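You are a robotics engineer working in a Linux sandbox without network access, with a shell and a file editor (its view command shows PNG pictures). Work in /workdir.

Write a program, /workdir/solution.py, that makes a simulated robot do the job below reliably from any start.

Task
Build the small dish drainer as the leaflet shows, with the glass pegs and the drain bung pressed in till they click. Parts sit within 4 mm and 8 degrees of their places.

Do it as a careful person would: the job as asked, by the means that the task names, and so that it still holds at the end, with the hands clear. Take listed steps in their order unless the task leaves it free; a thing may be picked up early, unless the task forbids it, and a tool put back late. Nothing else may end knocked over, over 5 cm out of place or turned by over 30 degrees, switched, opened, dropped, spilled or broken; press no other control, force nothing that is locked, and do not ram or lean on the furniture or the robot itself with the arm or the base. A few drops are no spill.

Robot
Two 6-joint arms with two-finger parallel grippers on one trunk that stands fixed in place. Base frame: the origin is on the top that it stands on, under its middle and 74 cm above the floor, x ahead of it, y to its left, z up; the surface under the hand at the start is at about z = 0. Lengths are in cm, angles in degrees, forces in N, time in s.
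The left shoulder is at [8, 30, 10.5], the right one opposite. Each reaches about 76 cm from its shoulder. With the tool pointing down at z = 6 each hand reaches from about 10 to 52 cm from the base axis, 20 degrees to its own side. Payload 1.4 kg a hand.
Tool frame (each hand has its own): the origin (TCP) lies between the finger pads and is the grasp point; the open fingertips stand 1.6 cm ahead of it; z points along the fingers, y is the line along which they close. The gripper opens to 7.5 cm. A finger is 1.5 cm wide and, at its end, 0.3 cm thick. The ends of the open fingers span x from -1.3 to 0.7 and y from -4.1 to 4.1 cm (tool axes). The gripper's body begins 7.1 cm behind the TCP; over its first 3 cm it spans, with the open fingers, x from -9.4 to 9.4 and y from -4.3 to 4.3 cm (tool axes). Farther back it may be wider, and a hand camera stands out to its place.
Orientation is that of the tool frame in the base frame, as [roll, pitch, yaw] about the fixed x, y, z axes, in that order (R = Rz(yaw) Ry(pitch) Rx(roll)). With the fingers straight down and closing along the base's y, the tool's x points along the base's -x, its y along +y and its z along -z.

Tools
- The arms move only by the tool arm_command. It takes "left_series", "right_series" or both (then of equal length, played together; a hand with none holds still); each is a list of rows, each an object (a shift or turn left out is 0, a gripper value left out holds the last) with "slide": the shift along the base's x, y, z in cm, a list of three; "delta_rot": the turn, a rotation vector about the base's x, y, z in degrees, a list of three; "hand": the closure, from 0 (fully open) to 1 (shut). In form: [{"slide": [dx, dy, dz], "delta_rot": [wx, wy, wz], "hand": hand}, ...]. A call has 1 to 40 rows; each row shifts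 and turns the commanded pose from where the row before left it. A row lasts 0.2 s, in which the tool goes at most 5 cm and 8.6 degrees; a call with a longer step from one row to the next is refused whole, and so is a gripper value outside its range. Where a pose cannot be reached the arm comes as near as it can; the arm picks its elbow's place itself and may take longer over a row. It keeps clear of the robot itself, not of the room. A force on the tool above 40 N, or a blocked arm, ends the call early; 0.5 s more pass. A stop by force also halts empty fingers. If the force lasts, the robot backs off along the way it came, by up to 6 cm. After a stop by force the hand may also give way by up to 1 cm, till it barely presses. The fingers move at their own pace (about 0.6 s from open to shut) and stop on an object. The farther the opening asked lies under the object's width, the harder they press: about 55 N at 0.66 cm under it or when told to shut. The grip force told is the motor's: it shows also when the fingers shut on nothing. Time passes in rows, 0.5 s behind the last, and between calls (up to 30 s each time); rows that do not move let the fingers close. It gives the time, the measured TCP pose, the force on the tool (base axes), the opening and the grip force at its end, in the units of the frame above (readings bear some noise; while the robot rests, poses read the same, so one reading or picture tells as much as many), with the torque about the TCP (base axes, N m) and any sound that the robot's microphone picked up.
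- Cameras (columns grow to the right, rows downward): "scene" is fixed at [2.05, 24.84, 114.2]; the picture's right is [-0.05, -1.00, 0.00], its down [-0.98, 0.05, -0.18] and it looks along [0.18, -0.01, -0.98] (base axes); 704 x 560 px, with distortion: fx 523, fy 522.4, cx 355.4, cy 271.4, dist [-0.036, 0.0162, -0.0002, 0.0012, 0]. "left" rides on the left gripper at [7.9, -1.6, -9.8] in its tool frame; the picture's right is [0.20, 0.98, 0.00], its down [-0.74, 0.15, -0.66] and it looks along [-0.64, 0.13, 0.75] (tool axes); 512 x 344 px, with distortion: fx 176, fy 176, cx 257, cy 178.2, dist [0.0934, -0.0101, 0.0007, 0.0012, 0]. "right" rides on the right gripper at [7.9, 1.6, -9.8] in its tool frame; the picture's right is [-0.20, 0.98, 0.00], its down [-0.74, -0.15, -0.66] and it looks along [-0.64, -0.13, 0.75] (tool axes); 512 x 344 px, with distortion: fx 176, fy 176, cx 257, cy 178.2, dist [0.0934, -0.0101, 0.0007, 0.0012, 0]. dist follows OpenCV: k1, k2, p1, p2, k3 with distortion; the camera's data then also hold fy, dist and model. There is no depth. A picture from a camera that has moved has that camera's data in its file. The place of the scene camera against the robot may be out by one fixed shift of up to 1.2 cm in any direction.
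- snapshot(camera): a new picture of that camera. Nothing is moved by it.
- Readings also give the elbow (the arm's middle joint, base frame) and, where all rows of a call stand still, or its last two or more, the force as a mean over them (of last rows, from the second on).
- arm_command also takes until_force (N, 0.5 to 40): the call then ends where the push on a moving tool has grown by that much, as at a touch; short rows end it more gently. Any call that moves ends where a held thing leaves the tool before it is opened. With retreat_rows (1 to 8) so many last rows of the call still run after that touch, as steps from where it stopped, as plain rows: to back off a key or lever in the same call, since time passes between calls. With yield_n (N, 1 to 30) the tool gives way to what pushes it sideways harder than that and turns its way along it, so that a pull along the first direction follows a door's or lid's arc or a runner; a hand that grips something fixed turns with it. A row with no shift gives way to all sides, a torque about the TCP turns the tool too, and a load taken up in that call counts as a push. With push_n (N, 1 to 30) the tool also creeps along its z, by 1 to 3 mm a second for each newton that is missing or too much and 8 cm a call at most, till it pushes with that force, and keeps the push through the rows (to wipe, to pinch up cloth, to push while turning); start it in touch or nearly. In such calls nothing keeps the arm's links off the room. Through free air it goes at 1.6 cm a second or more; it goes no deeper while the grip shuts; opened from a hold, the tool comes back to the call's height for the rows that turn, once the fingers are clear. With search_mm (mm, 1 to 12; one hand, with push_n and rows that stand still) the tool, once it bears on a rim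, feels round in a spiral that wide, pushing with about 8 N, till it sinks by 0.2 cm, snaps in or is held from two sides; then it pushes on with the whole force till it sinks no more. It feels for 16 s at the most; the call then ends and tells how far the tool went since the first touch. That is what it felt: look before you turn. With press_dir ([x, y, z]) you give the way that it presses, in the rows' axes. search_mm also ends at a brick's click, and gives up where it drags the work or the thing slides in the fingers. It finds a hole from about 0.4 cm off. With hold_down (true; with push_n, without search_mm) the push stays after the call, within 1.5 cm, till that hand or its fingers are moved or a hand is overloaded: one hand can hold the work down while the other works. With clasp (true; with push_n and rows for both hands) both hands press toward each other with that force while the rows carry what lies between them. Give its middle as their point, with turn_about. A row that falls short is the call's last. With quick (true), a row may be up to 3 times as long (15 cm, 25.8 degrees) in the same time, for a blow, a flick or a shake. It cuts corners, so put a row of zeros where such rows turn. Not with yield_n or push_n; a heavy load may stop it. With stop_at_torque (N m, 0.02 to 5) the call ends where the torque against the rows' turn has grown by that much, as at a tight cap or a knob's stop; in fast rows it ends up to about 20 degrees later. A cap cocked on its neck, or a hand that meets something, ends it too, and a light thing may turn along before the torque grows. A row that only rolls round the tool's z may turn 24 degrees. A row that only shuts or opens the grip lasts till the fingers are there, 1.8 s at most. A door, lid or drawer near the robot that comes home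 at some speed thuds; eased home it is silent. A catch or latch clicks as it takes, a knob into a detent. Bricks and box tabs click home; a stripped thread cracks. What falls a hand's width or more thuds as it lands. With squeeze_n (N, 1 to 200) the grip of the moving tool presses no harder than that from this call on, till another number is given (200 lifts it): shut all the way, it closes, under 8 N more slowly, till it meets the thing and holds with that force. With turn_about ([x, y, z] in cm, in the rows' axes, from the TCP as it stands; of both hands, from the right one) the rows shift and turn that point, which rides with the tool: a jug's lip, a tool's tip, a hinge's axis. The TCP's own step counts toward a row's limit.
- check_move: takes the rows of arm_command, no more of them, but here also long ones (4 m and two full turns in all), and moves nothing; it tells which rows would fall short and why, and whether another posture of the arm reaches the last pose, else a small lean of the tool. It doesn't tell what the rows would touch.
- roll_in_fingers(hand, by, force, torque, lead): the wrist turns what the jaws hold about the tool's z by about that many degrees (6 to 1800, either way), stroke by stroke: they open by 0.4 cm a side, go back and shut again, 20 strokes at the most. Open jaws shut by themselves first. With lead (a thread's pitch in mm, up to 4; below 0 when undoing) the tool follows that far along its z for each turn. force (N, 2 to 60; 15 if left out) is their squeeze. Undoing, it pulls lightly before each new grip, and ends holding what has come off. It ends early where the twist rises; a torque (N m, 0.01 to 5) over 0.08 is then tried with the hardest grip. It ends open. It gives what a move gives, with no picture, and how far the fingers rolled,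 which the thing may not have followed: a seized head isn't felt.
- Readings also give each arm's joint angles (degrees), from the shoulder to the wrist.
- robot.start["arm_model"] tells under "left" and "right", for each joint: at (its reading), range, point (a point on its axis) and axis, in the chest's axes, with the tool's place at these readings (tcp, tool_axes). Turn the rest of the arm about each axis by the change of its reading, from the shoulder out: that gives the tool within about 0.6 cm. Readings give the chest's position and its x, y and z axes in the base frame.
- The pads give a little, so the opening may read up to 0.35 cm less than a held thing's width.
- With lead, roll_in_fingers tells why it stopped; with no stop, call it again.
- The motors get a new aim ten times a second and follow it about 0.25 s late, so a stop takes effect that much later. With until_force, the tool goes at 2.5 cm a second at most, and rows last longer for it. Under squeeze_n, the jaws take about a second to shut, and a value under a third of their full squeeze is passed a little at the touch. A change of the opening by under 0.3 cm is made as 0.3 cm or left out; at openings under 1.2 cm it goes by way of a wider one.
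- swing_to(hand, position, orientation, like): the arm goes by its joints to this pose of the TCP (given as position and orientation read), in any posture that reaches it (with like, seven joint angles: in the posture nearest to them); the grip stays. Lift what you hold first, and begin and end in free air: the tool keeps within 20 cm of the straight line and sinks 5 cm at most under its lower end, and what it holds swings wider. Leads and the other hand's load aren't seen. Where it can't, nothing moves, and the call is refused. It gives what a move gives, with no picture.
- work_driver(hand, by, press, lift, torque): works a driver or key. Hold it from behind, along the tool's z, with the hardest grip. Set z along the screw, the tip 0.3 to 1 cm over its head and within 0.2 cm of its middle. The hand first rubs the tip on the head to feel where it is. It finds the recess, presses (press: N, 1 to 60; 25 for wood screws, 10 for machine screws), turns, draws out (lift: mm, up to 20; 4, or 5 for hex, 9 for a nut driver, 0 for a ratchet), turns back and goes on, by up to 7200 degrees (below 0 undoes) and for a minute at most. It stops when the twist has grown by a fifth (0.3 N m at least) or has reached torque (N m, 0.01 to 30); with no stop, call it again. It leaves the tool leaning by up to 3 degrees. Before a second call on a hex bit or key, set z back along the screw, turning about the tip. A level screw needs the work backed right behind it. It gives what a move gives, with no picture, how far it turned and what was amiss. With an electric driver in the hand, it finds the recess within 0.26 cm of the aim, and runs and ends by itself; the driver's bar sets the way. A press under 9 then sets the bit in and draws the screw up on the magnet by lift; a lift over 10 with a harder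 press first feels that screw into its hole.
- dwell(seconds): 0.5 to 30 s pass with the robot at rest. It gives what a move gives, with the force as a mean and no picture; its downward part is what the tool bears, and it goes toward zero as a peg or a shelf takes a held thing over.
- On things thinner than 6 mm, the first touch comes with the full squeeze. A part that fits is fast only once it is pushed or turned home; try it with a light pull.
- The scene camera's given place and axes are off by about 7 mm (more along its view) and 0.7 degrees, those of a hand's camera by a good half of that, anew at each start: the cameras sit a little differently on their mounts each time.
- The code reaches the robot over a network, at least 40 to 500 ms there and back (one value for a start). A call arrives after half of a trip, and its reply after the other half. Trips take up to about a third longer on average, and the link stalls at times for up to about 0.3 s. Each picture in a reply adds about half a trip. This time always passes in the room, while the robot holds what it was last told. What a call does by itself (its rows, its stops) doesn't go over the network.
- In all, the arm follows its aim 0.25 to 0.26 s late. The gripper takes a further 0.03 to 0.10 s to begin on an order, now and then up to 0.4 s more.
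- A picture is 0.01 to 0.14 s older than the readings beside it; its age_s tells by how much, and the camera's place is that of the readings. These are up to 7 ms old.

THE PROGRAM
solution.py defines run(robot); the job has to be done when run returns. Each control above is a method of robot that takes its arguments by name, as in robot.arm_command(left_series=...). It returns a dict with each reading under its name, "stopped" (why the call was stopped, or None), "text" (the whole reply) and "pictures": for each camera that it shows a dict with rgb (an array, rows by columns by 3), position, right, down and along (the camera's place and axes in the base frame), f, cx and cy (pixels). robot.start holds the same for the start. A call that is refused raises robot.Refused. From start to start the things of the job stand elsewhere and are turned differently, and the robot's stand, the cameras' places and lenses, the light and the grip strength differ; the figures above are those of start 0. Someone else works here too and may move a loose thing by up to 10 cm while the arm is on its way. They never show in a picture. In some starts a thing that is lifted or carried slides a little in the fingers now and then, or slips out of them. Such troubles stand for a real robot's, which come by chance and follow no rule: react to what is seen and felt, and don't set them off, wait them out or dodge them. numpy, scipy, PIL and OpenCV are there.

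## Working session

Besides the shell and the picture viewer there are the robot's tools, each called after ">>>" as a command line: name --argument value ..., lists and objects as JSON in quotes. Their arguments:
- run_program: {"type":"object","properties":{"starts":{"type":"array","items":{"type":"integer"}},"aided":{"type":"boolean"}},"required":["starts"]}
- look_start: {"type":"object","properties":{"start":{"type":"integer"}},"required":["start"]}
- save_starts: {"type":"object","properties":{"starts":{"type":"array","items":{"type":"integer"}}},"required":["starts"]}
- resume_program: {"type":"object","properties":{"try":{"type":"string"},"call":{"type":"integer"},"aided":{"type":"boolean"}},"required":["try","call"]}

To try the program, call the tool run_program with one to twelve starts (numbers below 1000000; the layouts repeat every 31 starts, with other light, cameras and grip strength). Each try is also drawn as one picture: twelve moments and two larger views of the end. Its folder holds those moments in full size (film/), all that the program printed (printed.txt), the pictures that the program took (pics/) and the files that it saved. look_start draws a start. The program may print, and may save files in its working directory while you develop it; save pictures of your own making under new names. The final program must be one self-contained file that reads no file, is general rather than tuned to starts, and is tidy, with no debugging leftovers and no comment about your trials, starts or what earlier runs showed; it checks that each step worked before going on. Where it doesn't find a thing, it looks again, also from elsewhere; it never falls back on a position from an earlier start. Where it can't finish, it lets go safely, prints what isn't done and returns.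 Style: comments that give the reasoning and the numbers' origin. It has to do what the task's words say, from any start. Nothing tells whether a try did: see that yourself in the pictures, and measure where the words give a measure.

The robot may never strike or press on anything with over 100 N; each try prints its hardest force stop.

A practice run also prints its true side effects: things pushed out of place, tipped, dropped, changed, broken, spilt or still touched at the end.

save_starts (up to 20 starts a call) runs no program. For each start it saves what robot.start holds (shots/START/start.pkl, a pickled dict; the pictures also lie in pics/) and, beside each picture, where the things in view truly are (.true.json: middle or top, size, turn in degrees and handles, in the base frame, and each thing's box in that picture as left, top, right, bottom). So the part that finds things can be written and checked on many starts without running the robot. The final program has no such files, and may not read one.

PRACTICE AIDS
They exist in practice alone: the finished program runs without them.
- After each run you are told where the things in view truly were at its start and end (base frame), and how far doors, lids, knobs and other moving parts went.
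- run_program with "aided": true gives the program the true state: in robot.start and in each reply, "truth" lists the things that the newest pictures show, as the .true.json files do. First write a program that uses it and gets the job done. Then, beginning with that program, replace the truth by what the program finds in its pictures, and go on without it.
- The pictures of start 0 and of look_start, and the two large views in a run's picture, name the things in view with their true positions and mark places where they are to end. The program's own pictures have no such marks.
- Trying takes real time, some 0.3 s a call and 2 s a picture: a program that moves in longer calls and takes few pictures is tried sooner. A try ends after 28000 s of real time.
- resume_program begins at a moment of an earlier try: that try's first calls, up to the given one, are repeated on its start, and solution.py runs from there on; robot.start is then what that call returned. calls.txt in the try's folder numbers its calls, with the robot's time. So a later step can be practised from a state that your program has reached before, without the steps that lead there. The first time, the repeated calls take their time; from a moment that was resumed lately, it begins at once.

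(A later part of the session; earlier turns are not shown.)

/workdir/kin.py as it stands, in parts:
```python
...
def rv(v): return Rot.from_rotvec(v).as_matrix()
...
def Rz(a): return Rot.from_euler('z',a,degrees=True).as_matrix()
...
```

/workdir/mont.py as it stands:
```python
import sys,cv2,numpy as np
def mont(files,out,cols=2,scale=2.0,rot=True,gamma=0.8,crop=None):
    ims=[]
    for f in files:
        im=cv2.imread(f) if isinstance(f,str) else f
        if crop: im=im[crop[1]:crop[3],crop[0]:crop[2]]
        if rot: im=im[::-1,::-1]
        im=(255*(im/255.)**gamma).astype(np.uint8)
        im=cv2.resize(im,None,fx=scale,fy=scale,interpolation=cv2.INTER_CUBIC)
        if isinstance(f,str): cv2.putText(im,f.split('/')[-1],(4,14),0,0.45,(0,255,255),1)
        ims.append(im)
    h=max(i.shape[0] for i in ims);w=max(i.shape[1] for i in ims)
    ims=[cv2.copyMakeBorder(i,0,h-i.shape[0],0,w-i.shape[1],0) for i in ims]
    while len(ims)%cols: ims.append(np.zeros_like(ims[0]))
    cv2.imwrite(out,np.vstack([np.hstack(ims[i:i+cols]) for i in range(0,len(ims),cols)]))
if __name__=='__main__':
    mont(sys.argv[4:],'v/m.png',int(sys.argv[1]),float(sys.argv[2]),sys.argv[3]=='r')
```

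>>> run_program --starts '[1]' --aided true

```text
start 1: the program ran to its end; ended at 95 s after 73 calls; force stops 0; side effects: dd cup is still touched; picture: runs/005_start1/film.png
truly, at the start (base frame, cm): drainer base middle [26.7, 31.4, 1.2], turned -91.0 degrees; drainer rail middle [42.9, 47.7, 0.9], turned -88.0 degrees; drainer rail middle [44.8, 12.3, 0.9], turned -92.0 degrees; plate hoop middle [12.7, 63.9, 5.1], turned -5.0 degrees; plate hoop middle [16.1, 63.6, 5.1], turned -5.0 degrees; plate hoop middle [19.5, 63.3, 5.1], turned -5.0 degrees; plate hoop middle [22.8, 63.0, 5.1], turned -5.0 degrees; plate hoop middle [26.2, 62.8, 5.1], turned -5.0 degrees; plate hoop middle [29.6, 62.5, 5.1], turned -5.0 degrees; plate hoop middle [33.0, 62.2, 5.1], turned -5.0 degrees; cutlery cup middle [19.4, 4.5, 4.3], turned -87.0 degrees; cup divider middle [25.8, -5.5, 5.7], turned -83.0 degrees; glass peg middle [32.9, 6.3, 5.6], turned -90.0 degrees; glass peg middle [38.5, 6.3, 5.6], turned -90.0 degrees; glass peg middle [32.9, 0.7, 5.6], turned -90.0 degrees; glass peg middle [38.5, 0.7, 5.6], turned -90.0 degrees
truly, at the end (base frame, cm): drainer base middle [26.7, 31.4, 1.2], turned -91.0 degrees; drainer rail middle [42.9, 47.7, 0.9], turned -88.0 degrees; drainer rail middle [44.8, 12.3, 0.9], turned -92.0 degrees; plate hoop middle [12.7, 63.9, 5.1], turned -5.0 degrees; plate hoop middle [16.1, 63.6, 5.1], turned -5.0 degrees; plate hoop middle [19.5, 63.3, 5.1], turned -5.0 degrees; plate hoop middle [22.8, 63.0, 5.1], turned -5.0 degrees; plate hoop middle [26.2, 62.8, 5.1], turned -5.0 degrees; plate hoop middle [29.6, 62.5, 5.1], turned -5.0 degrees; plate hoop middle [33.0, 62.2, 5.1], turned -5.0 degrees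; cutlery cup middle [19.4, 4.5, 4.3], turned -87.0 degrees; cup divider middle [25.8, -5.5, 5.7], turned -83.0 degrees; glass peg middle [32.9, 6.3, 5.6], turned -90.0 degrees; glass peg middle [38.5, 6.3, 5.6], turned -90.0 degrees; glass peg middle [32.9, 0.7, 5.6], turned -90.0 degrees; glass peg middle [38.5, 0.7, 5.6], turned -90.0 degrees
 -0.4] open 7.5 None []
t 57.6 cmd [28. 45. 15.] got [28.11, 45.05, 14.8] [-179.8, 0.6, -88.9] F [-2.2, -1.6, -1.1] open 7.5 None []
UNREACHABLE [28, 58, 15] [-56.  28.  63.  88.  90.  34.] 0.0003282980012896598 -0.30786867134087004
UNREACHABLE [28, 66, 14] [-62.  55.  20. 105.  90.  38.] 0.0004628537944826935 -17.237685249329175
UNREACHABLE [20, 64, 14] [-71.  32.  61.  88.  90.  29.] 3.488818666293035e-05 0.21342559813480477
UNREACHABLE [20, 64, 15] [-66.  34.  55.  91.  90. -11.] 2.5486028662556764e-05 -3.4628249506011315
UNREACHABLE [22, 64, 15] [-60.  31.  59.  90.  90. -50.] 0.0001698140702436377 -2.019134392910658
UNREACHABLE [30, 66, 14] [-52.  49.  33.  97.  90. -43.] 0.6077195293682807 -9.475925895345426
t 61.5 cmd [30. 50. 15.] got [30.07, 49.88, 15.01] [179.6, 0.4, -168.3] F [-2.7, -2.3, -1.9] open 7.5 None []
t 63.9 cmd [42. 48.  8.] got [41.83, 47.96, 8.0] [-180.0, 0.0, -170.7] F [-1.9, -1.3, -1.0] open 7.5 None []
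t 66.6 cmd [42. 42.  8.] got [41.78, 41.97, 7.81] [179.8, -0.7, -136.6] F [3.2, 1.2, 0.9] open 7.5 None []
t 69.7 cmd [43. 48.  7.] got [42.93, 47.91, 7.05] [180.0, 0.0, -90.9] F [-3.1, -2.3, -1.5] open 7.5 None []
t 71.7 cmd [43. 54.  6.] got [43.29, 54.1, 6.03] [-179.4, 0.5, -89.5] F [-3.8, -2.3, -0.4] open 7.5 None []
t 74.6 cmd [40. 40. 12.] got [40.36, 40.2, 11.83] [-179.8, 0.1, -134.0] F [3.4, -0.2, 0.7] open 7.5 None []
t 77.5 cmd [36. 30. 15.] got [36.24, 29.75, 15.02] [-179.7, 0.2, -179.0] F [1.9, 0.2, 0.9] open 7.5 None []
UNREACHABLE [34, 14, 16] [26. 21. 72. 87. 90. 26.] 5.3090749701737105e-06 0.6710847390452557
UNREACHABLE [38, 6, 15] [ 35.  47.  32. 101.  90.  15.] 0.0010435573887430552 -12.810840370084662
UNREACHABLE [34, 6, 15] [ 45.  32.  58.  90.  90. -35.] 0.0006498527090672018 -2.1810574216768117
t 81.5 cmd [24.  6. 14.] got [23.74, 5.82, 14.03] [-179.7, 0.3, 90.9] F [-1.4, 2.3, -2.1] open 7.5 None []
UNREACHABLE [24, -3, 15] [ 64.  35.  52.  92.  90. -26.] 0.00016610083641556067 -4.332718553344037
UNREACHABLE [26, -3, 15] [57. 40. 44. 96. 90. 12.] 1.1093161508612637e-05 -7.698289480897557
t 85.6 cmd [26.  5. 14.] got [25.96, 4.91, 13.9] [179.9, -0.3, 178.4] F [1.6, -2.1, 1.0] open 7.5 None []
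t 87.8 cmd [22.  0. 15.] got [21.99, -0.16, 15.01] [-179.7, 0.1, 179.4] F [-0.1, 0.1, -1.0] open 7.5 None []
t 91.1 cmd [18.  2. 14.] got [17.86, 1.97, 13.94] [-179.9, -0.6, 121.3] F [0.9, -2.7, 0.2] open 7.5 None []
t 93.6 cmd [14.  0.  8.] got [14.8, 1.79, 9.53] [176.3, -3.6, 91.6] F [-3.5, -1.9, 27.4] open 7.49 None []
```

```bash
cd /workdir; cat > show.py <<'EOF'
import sys,pickle
from mont import *
def pics(run): return [e for e in pickle.load(open(f'{run}/log.pkl','rb')) if e['kind']=='pic']
if __name__=='__main__':
    L=pics(sys.argv[1]); ids=eval(sys.argv[4]) if len(sys.argv)>4 else range(len(L))
    ims=[]
    for i in ids:
        im=L[i]['pic']['rgb'][:,:,::-1].copy(); cv2.putText(im,f"{i} {L[i]['tag']}",(4,im.shape[0]-6),0,0.45,(0,255,255),1); ims.append(im)
    mont(ims,'v/m.png',int(sys.argv[2]),float(sys.argv[3]),False)
EOF
python3 show.py runs/005_start1 4 1 "range(20)"; cp v/m.png v/m1.png; python3 show.py runs/005_start1 4 1 "range(20,36)"
```

```text
(no output)
```

View /workdir/v/m1.png

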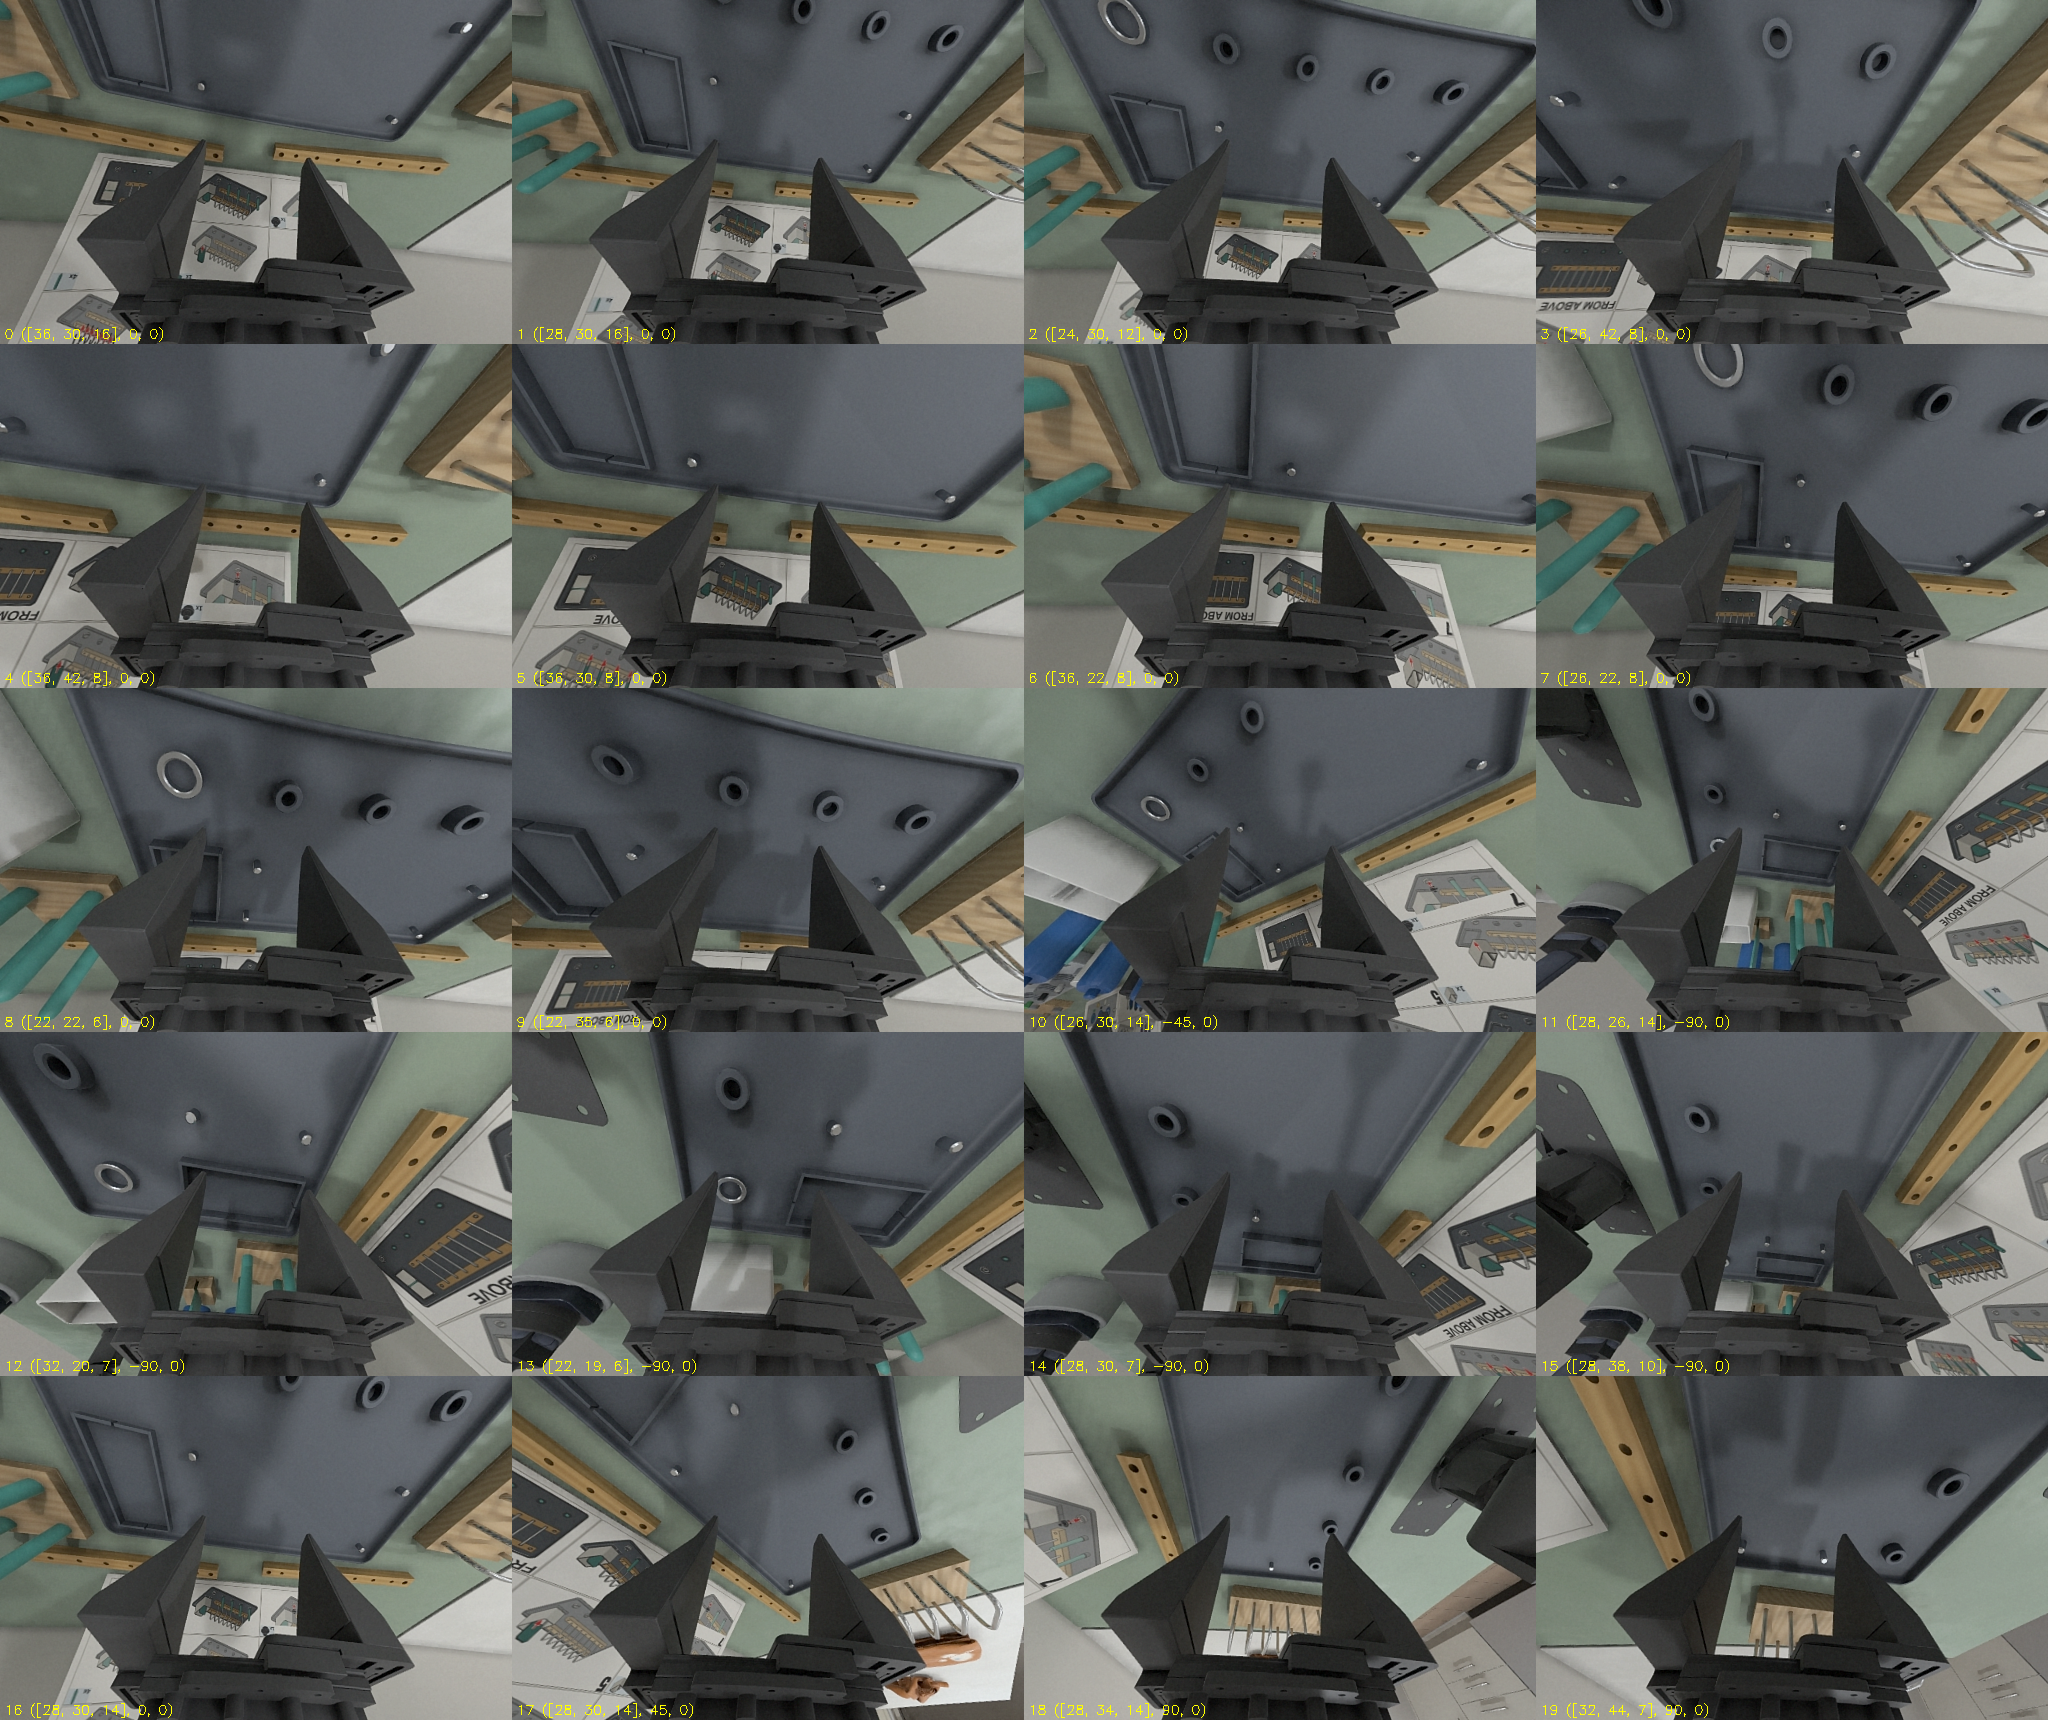

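View /workdir/v/m.png

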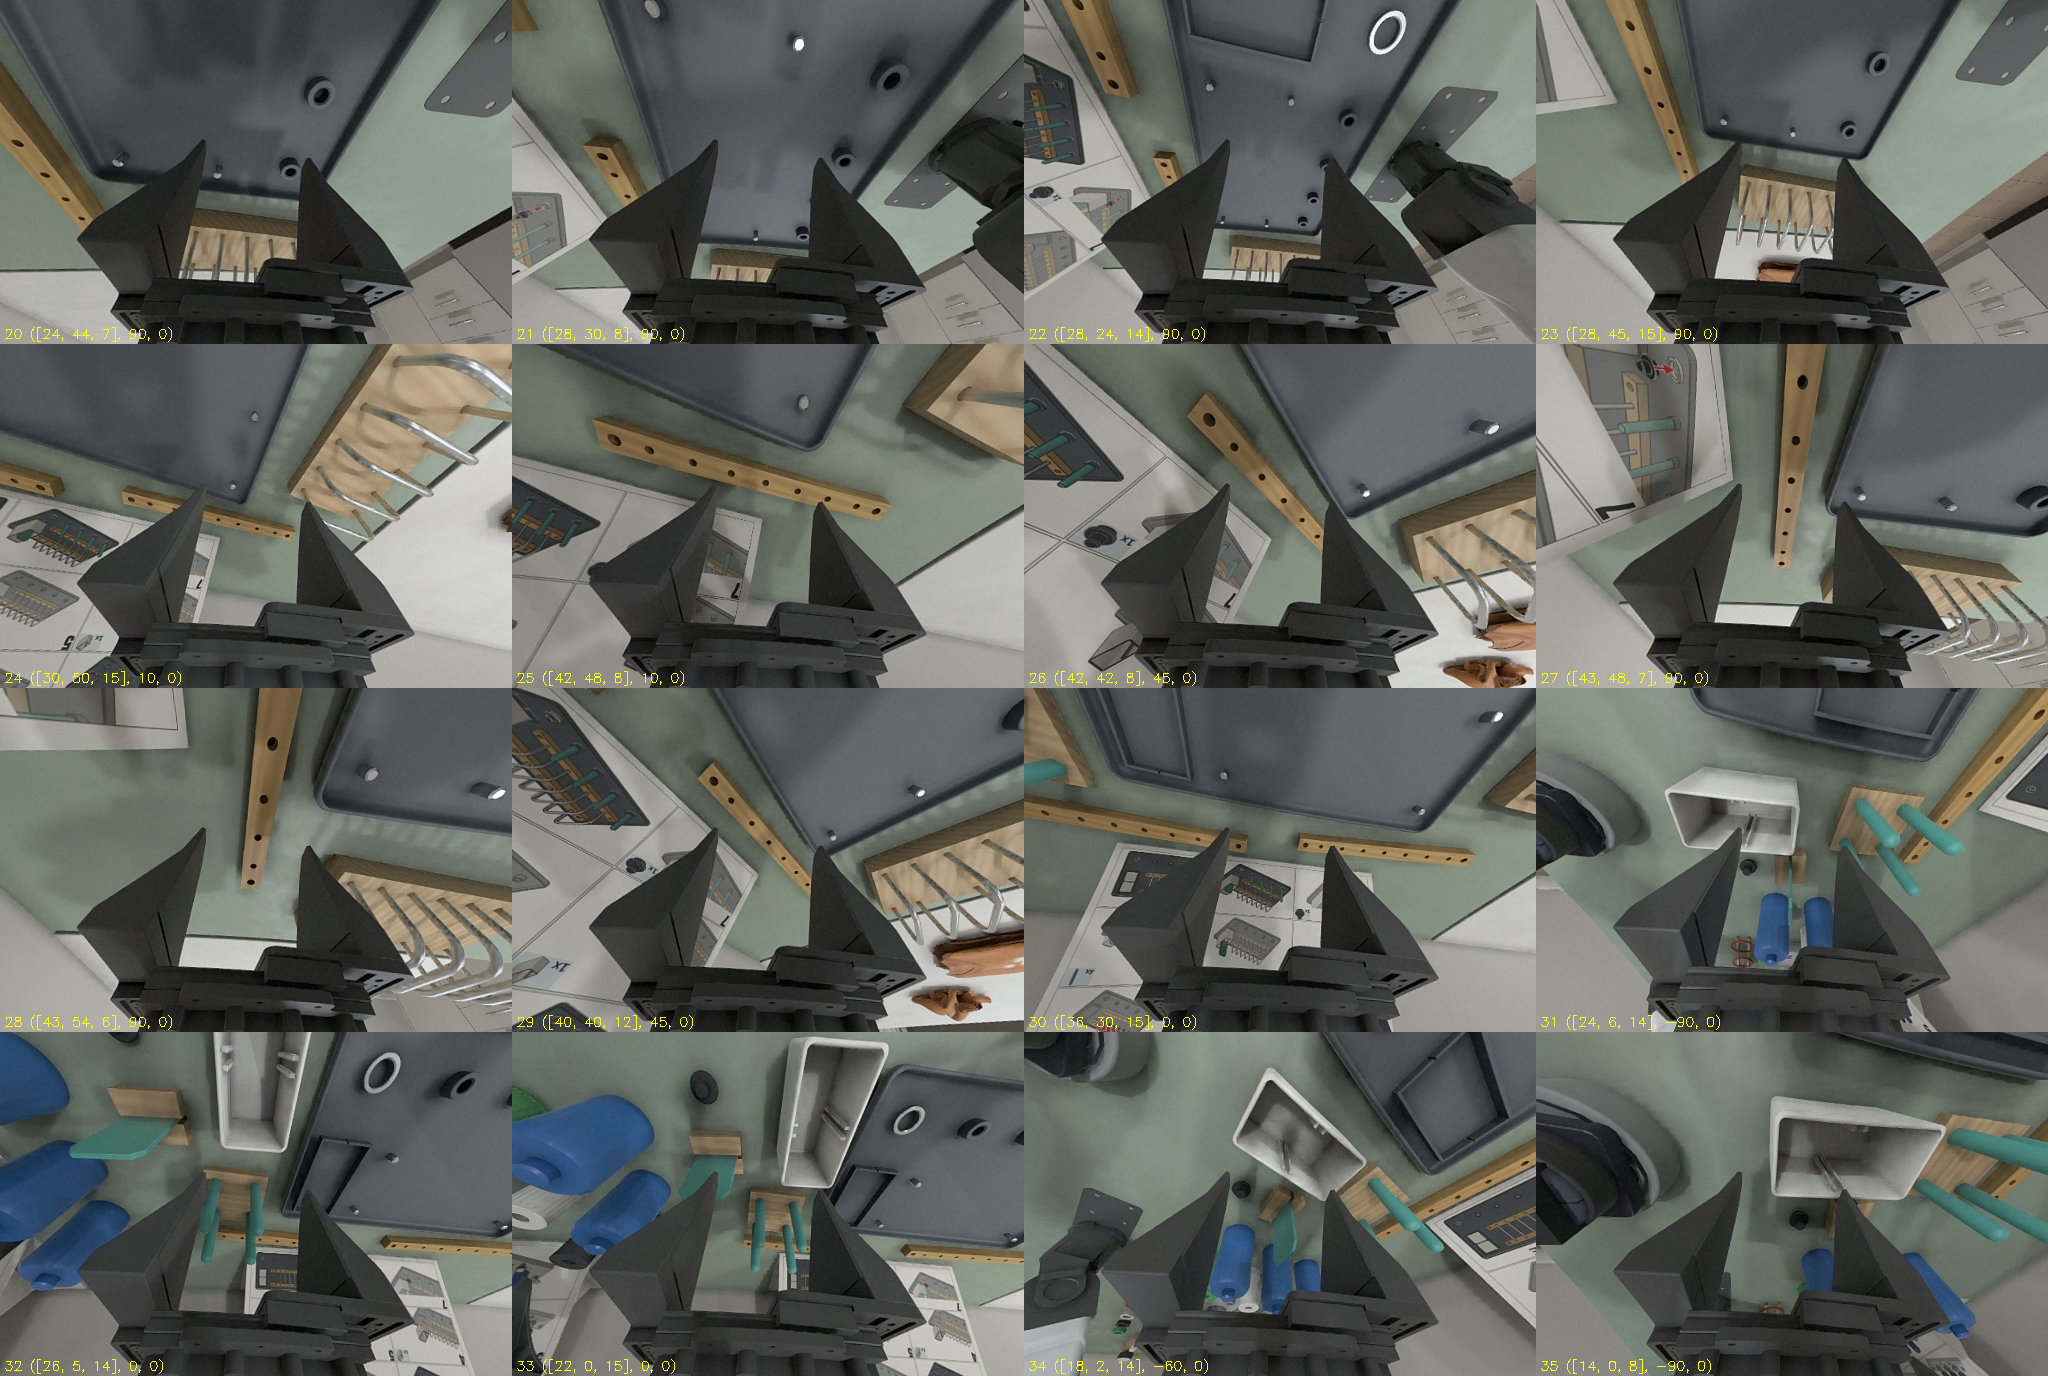

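```bash
cd /workdir; cat > geo0.py <<'EOF'
import numpy as np,cv2,pickle
from kin import *
def proj(pic,P,Rc=None,tc=None):
    if Rc is None: Rc=np.array([pic['right'],pic['down'],pic['along']]).T; tc=pic['position']
    X=(P-tc)@Rc; z=np.maximum(X[...,2],1e-3); x=X[...,0]/z;y=X[...,1]/z
    k1,k2,p1,p2,k3=pic['dist'];r2=x*x+y*y;f=1+k1*r2+k2*r2**2+k3*r2**3
    u=pic['f']*(x*f+2*p1*x*y+p2*(r2+2*x*x))+pic['cx'];v=pic['fy']*(y*f+p1*(r2+2*y*y)+2*p2*x*y)+pic['cy']
    bad=(r2>4.5)|(X[...,2]<1)
    return np.stack([np.where(bad,-1e4,u),np.where(bad,-1e4,v)],-1)
def rect(pic,c,yaw,z,w,h,s,**k):
    u,v=np.meshgrid(np.arange(-w*s,w*s)/s,-np.arange(-h*s,h*s)/s)
    P=np.stack([u,v,0*u+z],-1)@Rz(yaw).T+[c[0],c[1],0]
    m=proj(pic,P,**k).astype(np.float32)
    return cv2.remap(pic['rgb'][:,:,::-1].copy(),m[...,0],m[...,1],cv2.INTER_CUBIC)
def grid(im,w,h,s,st=2):
    im=(255*(im/255.)**0.65).astype(np.uint8)
    for x in range(-w,w+1,st):
        for y in range(-h,h+1,st): cv2.circle(im,(int((x+w)*s),int((h-y)*s)),1,(0,255,255) if x and y else (0,0,255),-1)
    return im
if __name__=='__main__':
    from show import pics
    L=pics('runs/005_start1')
    ims=[grid(rect(L[i]['pic'],(26.7,31.4),-91,1.5,22,14,22),22,14,22) for i in (2,22)]
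    for s,c,y in((26,(27.6,11.5),-92),(9,(28.2,31.1),-89)):
        st=pickle.load(open(f'shots/{s}/start.pkl','rb'));ims.append(grid(rect(st['pictures']['scene'],c,y,1.5,22,14,22),22,14,22))
    cv2.imwrite('v/m.png',np.vstack([np.hstack(ims[:2]),np.hstack(ims[2:])]))
EOF
python3 geo0.py
```

```text
(no output)
```

View /workdir/v/m.png

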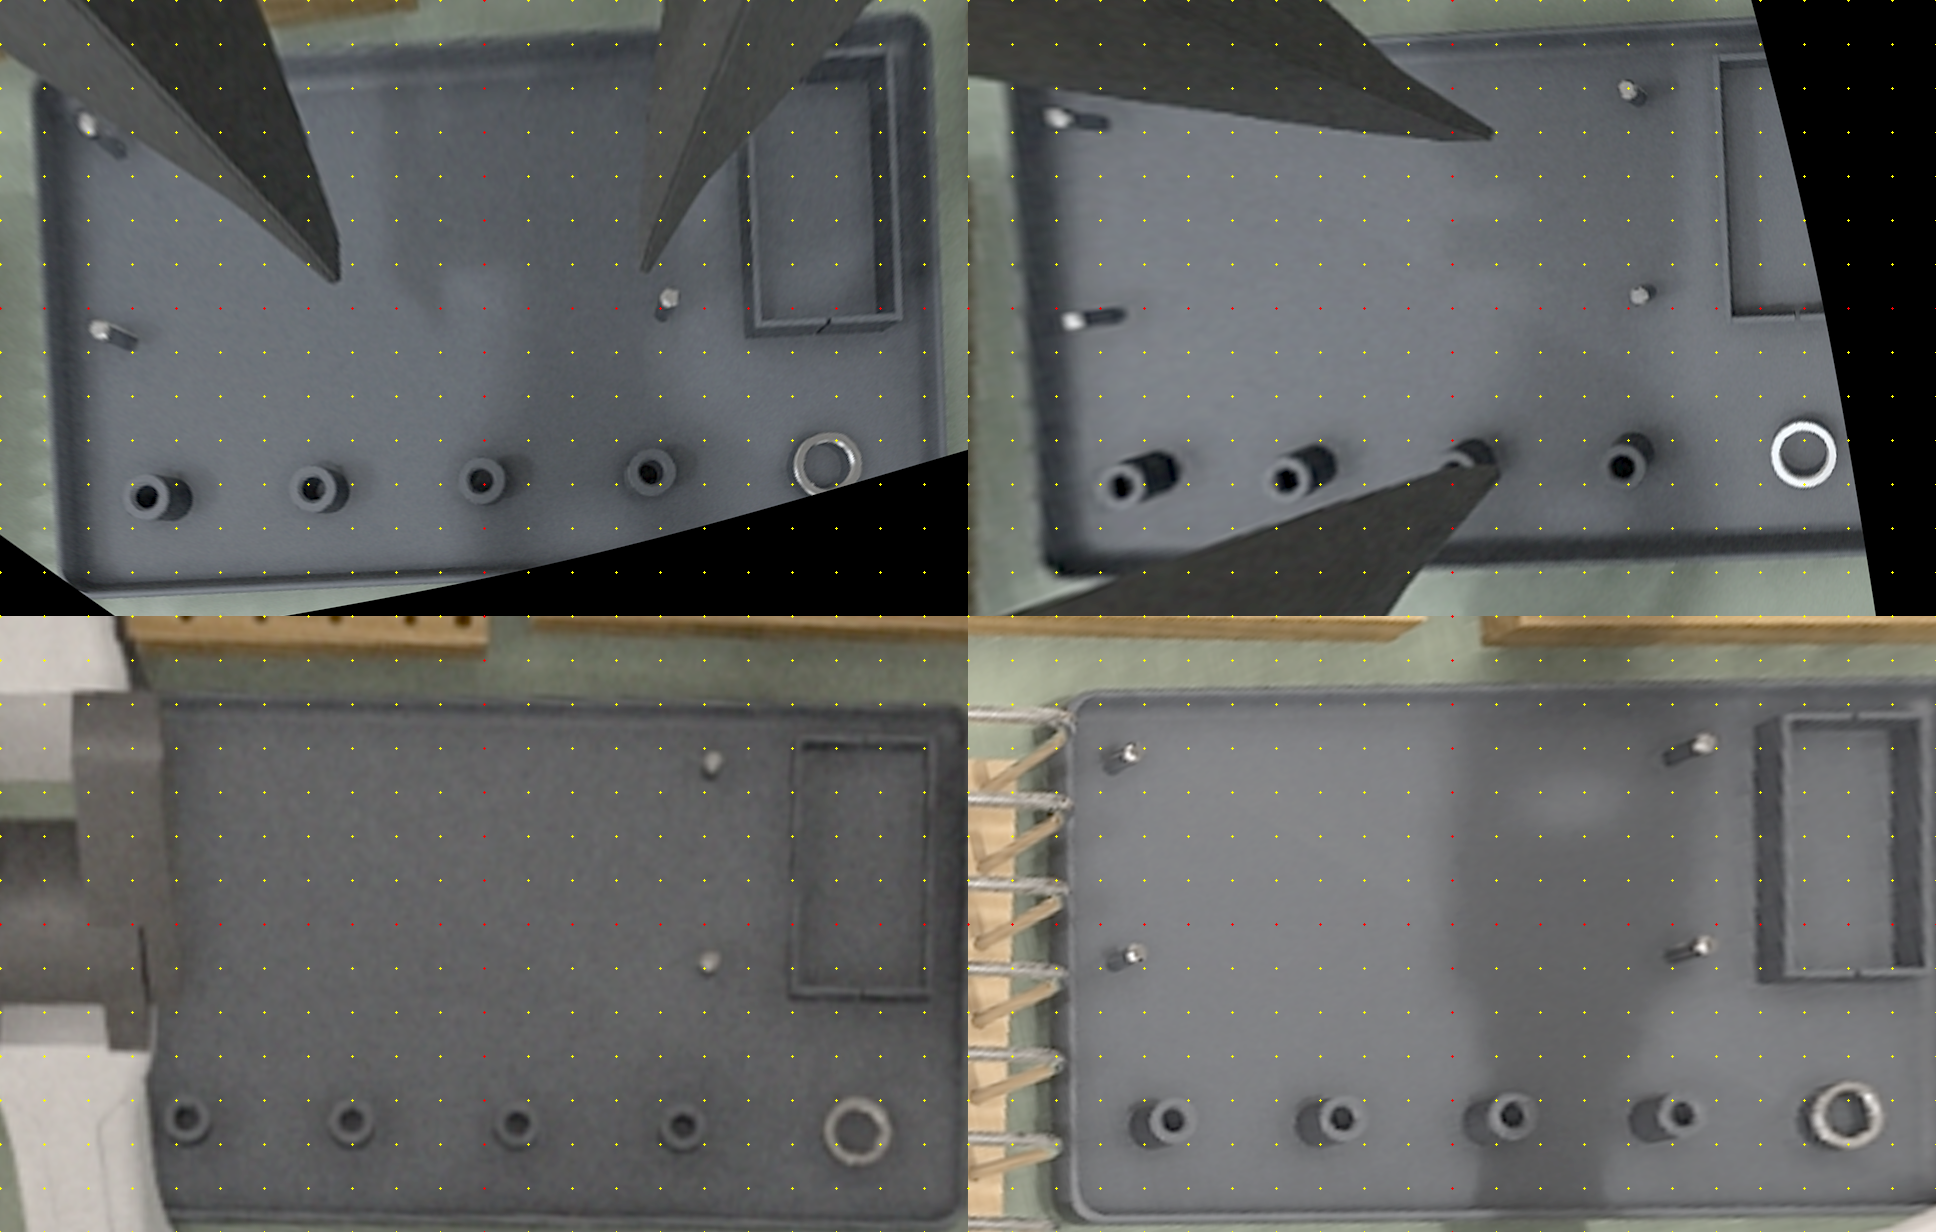

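```bash
cd /workdir; cat > zoom.py <<'EOF'
from show import *
def zoom(L,items,r=40,s=6,cols=4,gamma=0.65):
    ims=[]
    for i,x,y in items:
        im=L[i]['pic']['rgb'][:,:,::-1] if isinstance(L[i],dict) else L[i]
        im=cv2.copyMakeBorder(np.ascontiguousarray(im),r,r,r,r,0)[y:y+2*r,x:x+2*r]
        im=cv2.resize((255*(im/255.)**gamma).astype(np.uint8),None,fx=s,fy=s,interpolation=cv2.INTER_CUBIC)
        cv2.putText(im,f'{i} {x},{y}',(4,14),0,0.5,(0,255,255),1);ims.append(im)
    mont(ims,'v/m.png',cols,1,False,1)
EOF
python3 -c "
from zoom import *
L=pics('runs/005_start1')
zoom(L,[(28,480,100),(28,350,95),(25,110,90),(28,270,60),(9,100,75),(8,180,86),(12,200,120),(6,160,110),(32,250,35),(31,200,110),(33,190,50),(32,130,90)],40,5)"
```

```text
(no output)
```

View /workdir/v/m.png

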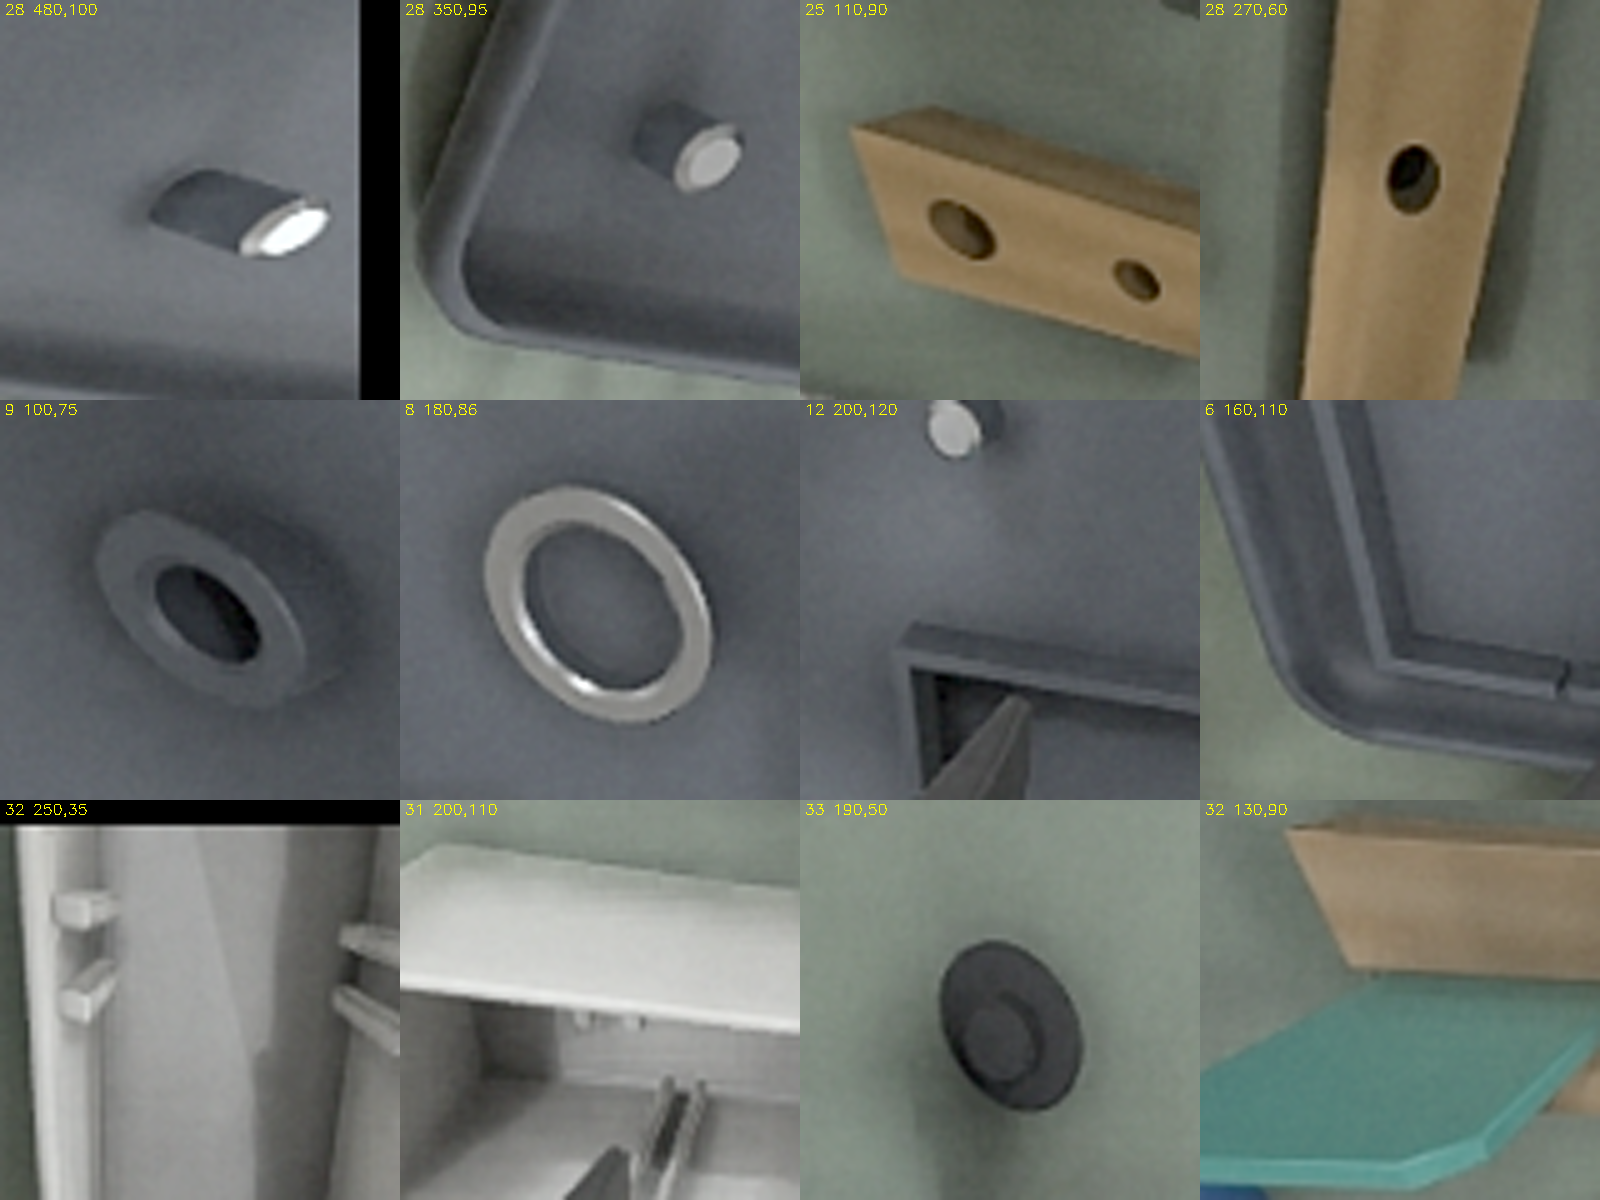

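```bash
cd /workdir; cat > vis0.py <<'EOF'
# offline measuring tool: edge samples, fit of poses and of shape parameters
import numpy as np,cv2,pickle
from kin import *
def unit(v): return v/np.maximum(np.linalg.norm(v,axis=-1,keepdims=True),1e-9)
def T4(R=None,t=(0,0,0)):
    T=np.eye(4);T[:3,3]=t
    if R is not None:T[:3,:3]=R
    return T
def twist(x): return T4(rv(np.asarray(x[3:6],float)),x[:3])
def tr(T,P): return P@T[:3,:3].T+T[:3,3]
inv=np.linalg.inv
def campose(pic): return T4(Rot.from_matrix(np.array([pic['right'],pic['down'],pic['along']]).T).as_matrix(),pic['position'])
def pix(pic,X):
    z=np.maximum(X[...,2],1e-3); x=X[...,0]/z;y=X[...,1]/z
    k1,k2,p1,p2,k3=pic['dist'];r2=np.minimum(x*x+y*y,5);f=1+k1*r2+k2*r2**2+k3*r2**3
    return np.stack([pic['f']*(x*f+2*p1*x*y+p2*(r2+2*x*x))+pic['cx'],pic['fy']*(y*f+p1*(r2+2*y*y)+2*p2*x*y)+pic['cy']],-1)
Z=np.array([0,0,1.])
class E:
    "rows: P3 T3 A3 B3 r kind"
    def __init__(s): s.l=[];s.names=[]
    def add(s,P,T,A=0,B=0,r=0,k=0,name=''):
        o=np.zeros((len(P),15));o[:,:3]=P;o[:,3:6]=T;o[:,6:9]=A;o[:,9:12]=B;o[:,12]=r;o[:,13]=k
        if name not in s.names:s.names.append(name)
        o[:,14]=s.names.index(name);s.l.append(o)
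    def line(s,a,b,n,**k):
        a=np.array(a,float);b=np.array(b,float);t=(np.arange(n)+.5)/n
        s.add(a+t[:,None]*(b-a),unit(b-a),**k)
    def rod(s,a,b,n,r,**k): s.line(a,b,n,r=r,**k);s.line(b,a,n,r=r,**k)
    def circle(s,c,R,n,side=False,**k):
        a=(np.arange(n)+.5)*2*np.pi/n;o=np.stack([np.cos(a),np.sin(a),0*a],1)
        if side:k['A']=o*side
        s.add(np.array(c)+R*o,np.cross(Z,o),**k)
    def arr(s): return np.vstack(s.l)
# kind: 0 any, 1 left side (seen from above: inside of a ccw loop) brighter, -1 darker
def place(S,Tco):
    "edge samples in the camera frame"
    P=tr(Tco,S[:,:3]);R=Tco[:3,:3];T=S[:,3:6]@R.T
    side=unit(np.cross(P,T))
    d=np.linalg.norm(P,axis=1,keepdims=True)
    P=P+S[:,12:13]*side
    a=((S[:,6:9]@R.T)*P).sum(1)/d[:,0];b=((S[:,9:12]@R.T)*P).sum(1)/d[:,0]
    noA=~S[:,6:9].any(1);noB=~S[:,9:12].any(1)
    vis=(noA&noB)|(a<-.08)|(b<-.08)
    return P,T,vis
def finger_mask(shape=(344,512)):
    m=np.zeros(shape,np.uint8)
    cv2.fillPoly(m,[np.array([[206,130],[130,180],[65,238],[105,344],[430,344],[425,280],[380,212],[308,146],[296,160],[290,252],[255,252],[250,275],[190,270],[215,150]])],1)
    return m
def measure(pic,S,Tco,R=6,mask=None,sig=None):
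    P,T,vis=place(S,Tco)
    u=pix(pic,P);t=unit(pix(pic,P+.01*T)-u);n=np.stack([-t[:,1],t[:,0]],1)
    h,w=pic['rgb'].shape[:2]
    ok=vis&(P[:,2]>2)&(u[:,0]>3)&(u[:,0]<w-4)&(u[:,1]>3)&(u[:,1]<h-4)
    if mask is not None: ok&=mask[np.clip(u[:,1],0,h-1).astype(int),np.clip(u[:,0],0,w-1).astype(int)]==0
    i=np.where(ok)[0]
    if len(i)==0:return i,np.zeros((0,2)),np.zeros((0,2)),np.zeros(0)
    if 'g' not in pic: pic['g']=cv2.GaussianBlur(pic['rgb'].astype(np.float32),(0,0),.6)
    s=np.arange(-R-1,R+1.01,.5)
    prof=0
    for o in(-.8,0,.8):
        m=(u[i,None]+o*t[i,None]+s[None,:,None]*n[i,None]).astype(np.float32)
        prof=prof+cv2.remap(pic['g'],m[...,0],m[...,1],cv2.INTER_CUBIC,borderMode=cv2.BORDER_REPLICATE)/3
    g=prof[:,2:]-prof[:,:-2];s=s[1:-1];k=S[i,13][:,None]
    lum=g.mean(2)
    resp=np.where(k==0,np.linalg.norm(g,axis=2)/1.73,np.where(np.abs(k)==1,-k*lum,np.where(np.abs(k)==2,-k/2*(g[...,0]-g[...,2])*1.5,-k/3*(g[...,1]-.3*g[...,0]-.7*g[...,2])*3)))
    pk=(resp[:,1:-1]>=resp[:,2:])&(resp[:,1:-1]>resp[:,:-2])&(resp[:,1:-1]>1.5)
    sc=np.where(pk,np.sqrt(np.maximum(resp[:,1:-1],0))*np.exp(-.5*(s[1:-1]/(sig or R))**2),0)
    j=sc.argmax(1)+1;a=np.arange(len(i));good=sc.max(1)>0
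    y0,y1,y2=resp[a,j-1],resp[a,j],resp[a,j+1]
    d=s[j]+.25*(y0-y2)/np.minimum(y0-2*y1+y2,-1e-6)
    return i[good],(u[i]+d[:,None]*n[i])[good],n[i][good],np.minimum(y1/6,1)[good]
def resid(pic,S,Tco,m):
    i,uu,n,w=m
    return ((pix(pic,place(S[i],Tco)[0])-uu)*n).sum(1)
def fit(pic,S,Tco,mask=None,sched=(14,10,7,5,3,2,2),prior=(2,.08),centre=(0,0,15)):
    T0=Tco;C=T4(None,centre);Ci=inv(C);x=np.zeros(6);W=np.diag([prior[0]**-2]*3+[prior[1]**-2]*3)
    f=lambda x:C@twist(x)@Ci@T0
    for R in sched:
        m=measure(pic,S,f(x),R,mask)
        if len(m[0])<8:break
        for it in range(3):
            r=resid(pic,S,f(x),m);J=np.stack([(resid(pic,S,f(x+1e-4*e),m)-r)/1e-4 for e in np.eye(6)],1)
            c=R/4;w=m[3]/(1+(r/c)**2)/max(c,.5)**2
            H=J.T@(J*w[:,None])+W
            x=x-np.linalg.solve(H,J.T@(w*r)+W@x)
    m=measure(pic,S,f(x),2,mask);r=resid(pic,S,f(x),m)
    return f(x),m,r
def draw(pic,items,s=3,mask=None):
    im=cv2.resize((255*(pic['rgb'][:,:,::-1]/255.)**.7).astype(np.uint8),None,fx=s,fy=s,interpolation=cv2.INTER_CUBIC)
    for S,Tco in items:
        P,T,vis=place(S,Tco);u=pix(pic,P)
        for p in u[vis&(P[:,2]>2)]:
            if abs(p).max()<2000: cv2.circle(im,(int((p[0]+.5)*s*16-8),int((p[1]+.5)*s*16-8)),14,(0,0,255),-1,cv2.LINE_AA,4)
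    return im
EOF
cat > base0.py <<'EOF'
from vis0 import *
from show import pics
from mont import mont
P0=dict(rz=1.3,rr=.25,hx=20.,hy=12.,floor=.6,px0=-16.6,px1=8.8,py0=0.,py1=9.2,pz=2.2,pr=.36,sx0=-15.,sx1=7.5,sy=-8.2,sz=2.0,sR=1.05,sr=.52,
 gx=15.5,gy=-8.2,gz=1.1,gR=1.5,gr=1.05,fx=15.5,fy=4.4,fa=3.25,fb=5.95,fw=.3,fz=1.8)
def base(p):
    p=type('p',(),p);e=E()
    a,b=p.hx-p.rr,p.hy-p.rr;z=p.rz-p.rr;c=1.5
    for A,B,n in(((-a+c,-b),(a-c,-b),50),((a,-b+c),(a,b-c),30),((a-c,b),(-a+c,b),50),((-a,b-c),(-a,-b+c),30)):
        t=unit(np.array(B+(0,))-np.array(A+(0,)));o=np.cross(t,Z)
        e.line(A+(z,),B+(z,),n,r=p.rr,A=-o,k=-3,name='rim')
        e.line(np.array(A+(0,))+o*p.rr,np.array(B+(0,))+o*p.rr,n,A=o,k=-3,name='foot')
    for x in(p.px0,p.px1):
        for y in(p.py0,p.py1): e.circle((x,y,p.pz),p.pr,10,k=1,name='pin')
    for x in np.linspace(p.sx0,p.sx1,4):
        e.circle((x,p.sy,p.sz-.1),p.sr,14,k=-1,name='hole');e.circle((x,p.sy,p.sz),p.sR,20,k=1,name='boss')
    e.circle((p.gx,p.gy,p.gz),p.gR,24,k=1,name='ringO');e.circle((p.gx,p.gy,p.gz),p.gr,18,k=-1,name='ringI')
    for w,k,nm in((0,1,'frameO'),(p.fw,-1,'frameI')):
        a,b=p.fa-w,p.fb-w;C=np.array([[-a,-b,0],[a,-b,0],[a,b,0],[-a,b,0]])+[p.fx,p.fy,p.fz]
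        for i in range(4):
            o=np.cross(unit(C[(i+1)%4]-C[i]),Z)
            e.line(C[i],C[(i+1)%4],(10,18)[i%2],k=k,A=o*k,name=nm)
    return e
if __name__=='__main__':
    L=pics('runs/005_start1');M=finger_mask();p=dict(P0);Two=T4(Rz(-91),(26.7,31.4,0))
    ids=[0,1,2,3,7,8,9,10,11,12,13,14,15,16,17,18,20,21,22,23]
    T={i:inv(campose(L[i]['pic']))@Two for i in ids}
    for i in ids:
        T[i],m,r=fit(L[i]['pic'],base(p).arr(),T[i],M,(20,20,14,14,10,7,5,3,2,2));print(i,len(r),(abs(r)<1).sum(),np.median(abs(r)).round(2))
    pickle.dump(T,open('T1.pkl','wb'))
    mont([draw(L[i]['pic'],[(base(p).arr(),T[i])],1)[:260] for i in ids],'v/m.png',4,1,False,1)
EOF
python3 base0.py
```

```text
0 119 98 0.26
1 217 172 0.43
2 262 222 0.44
3 164 144 0.34
7 184 154 0.46
8 191 156 0.4
9 211 198 0.32
10 209 190 0.42
11 146 122 0.34
12 142 97 0.56
13 120 73 0.78
14 98 62 0.61
15 110 60 0.87
16 201 166 0.41
17 201 166 0.35
18 95 78 0.26
20 70 62 0.3
21 96 72 0.35
22 229 184 0.38
23 131 109 0.31
```

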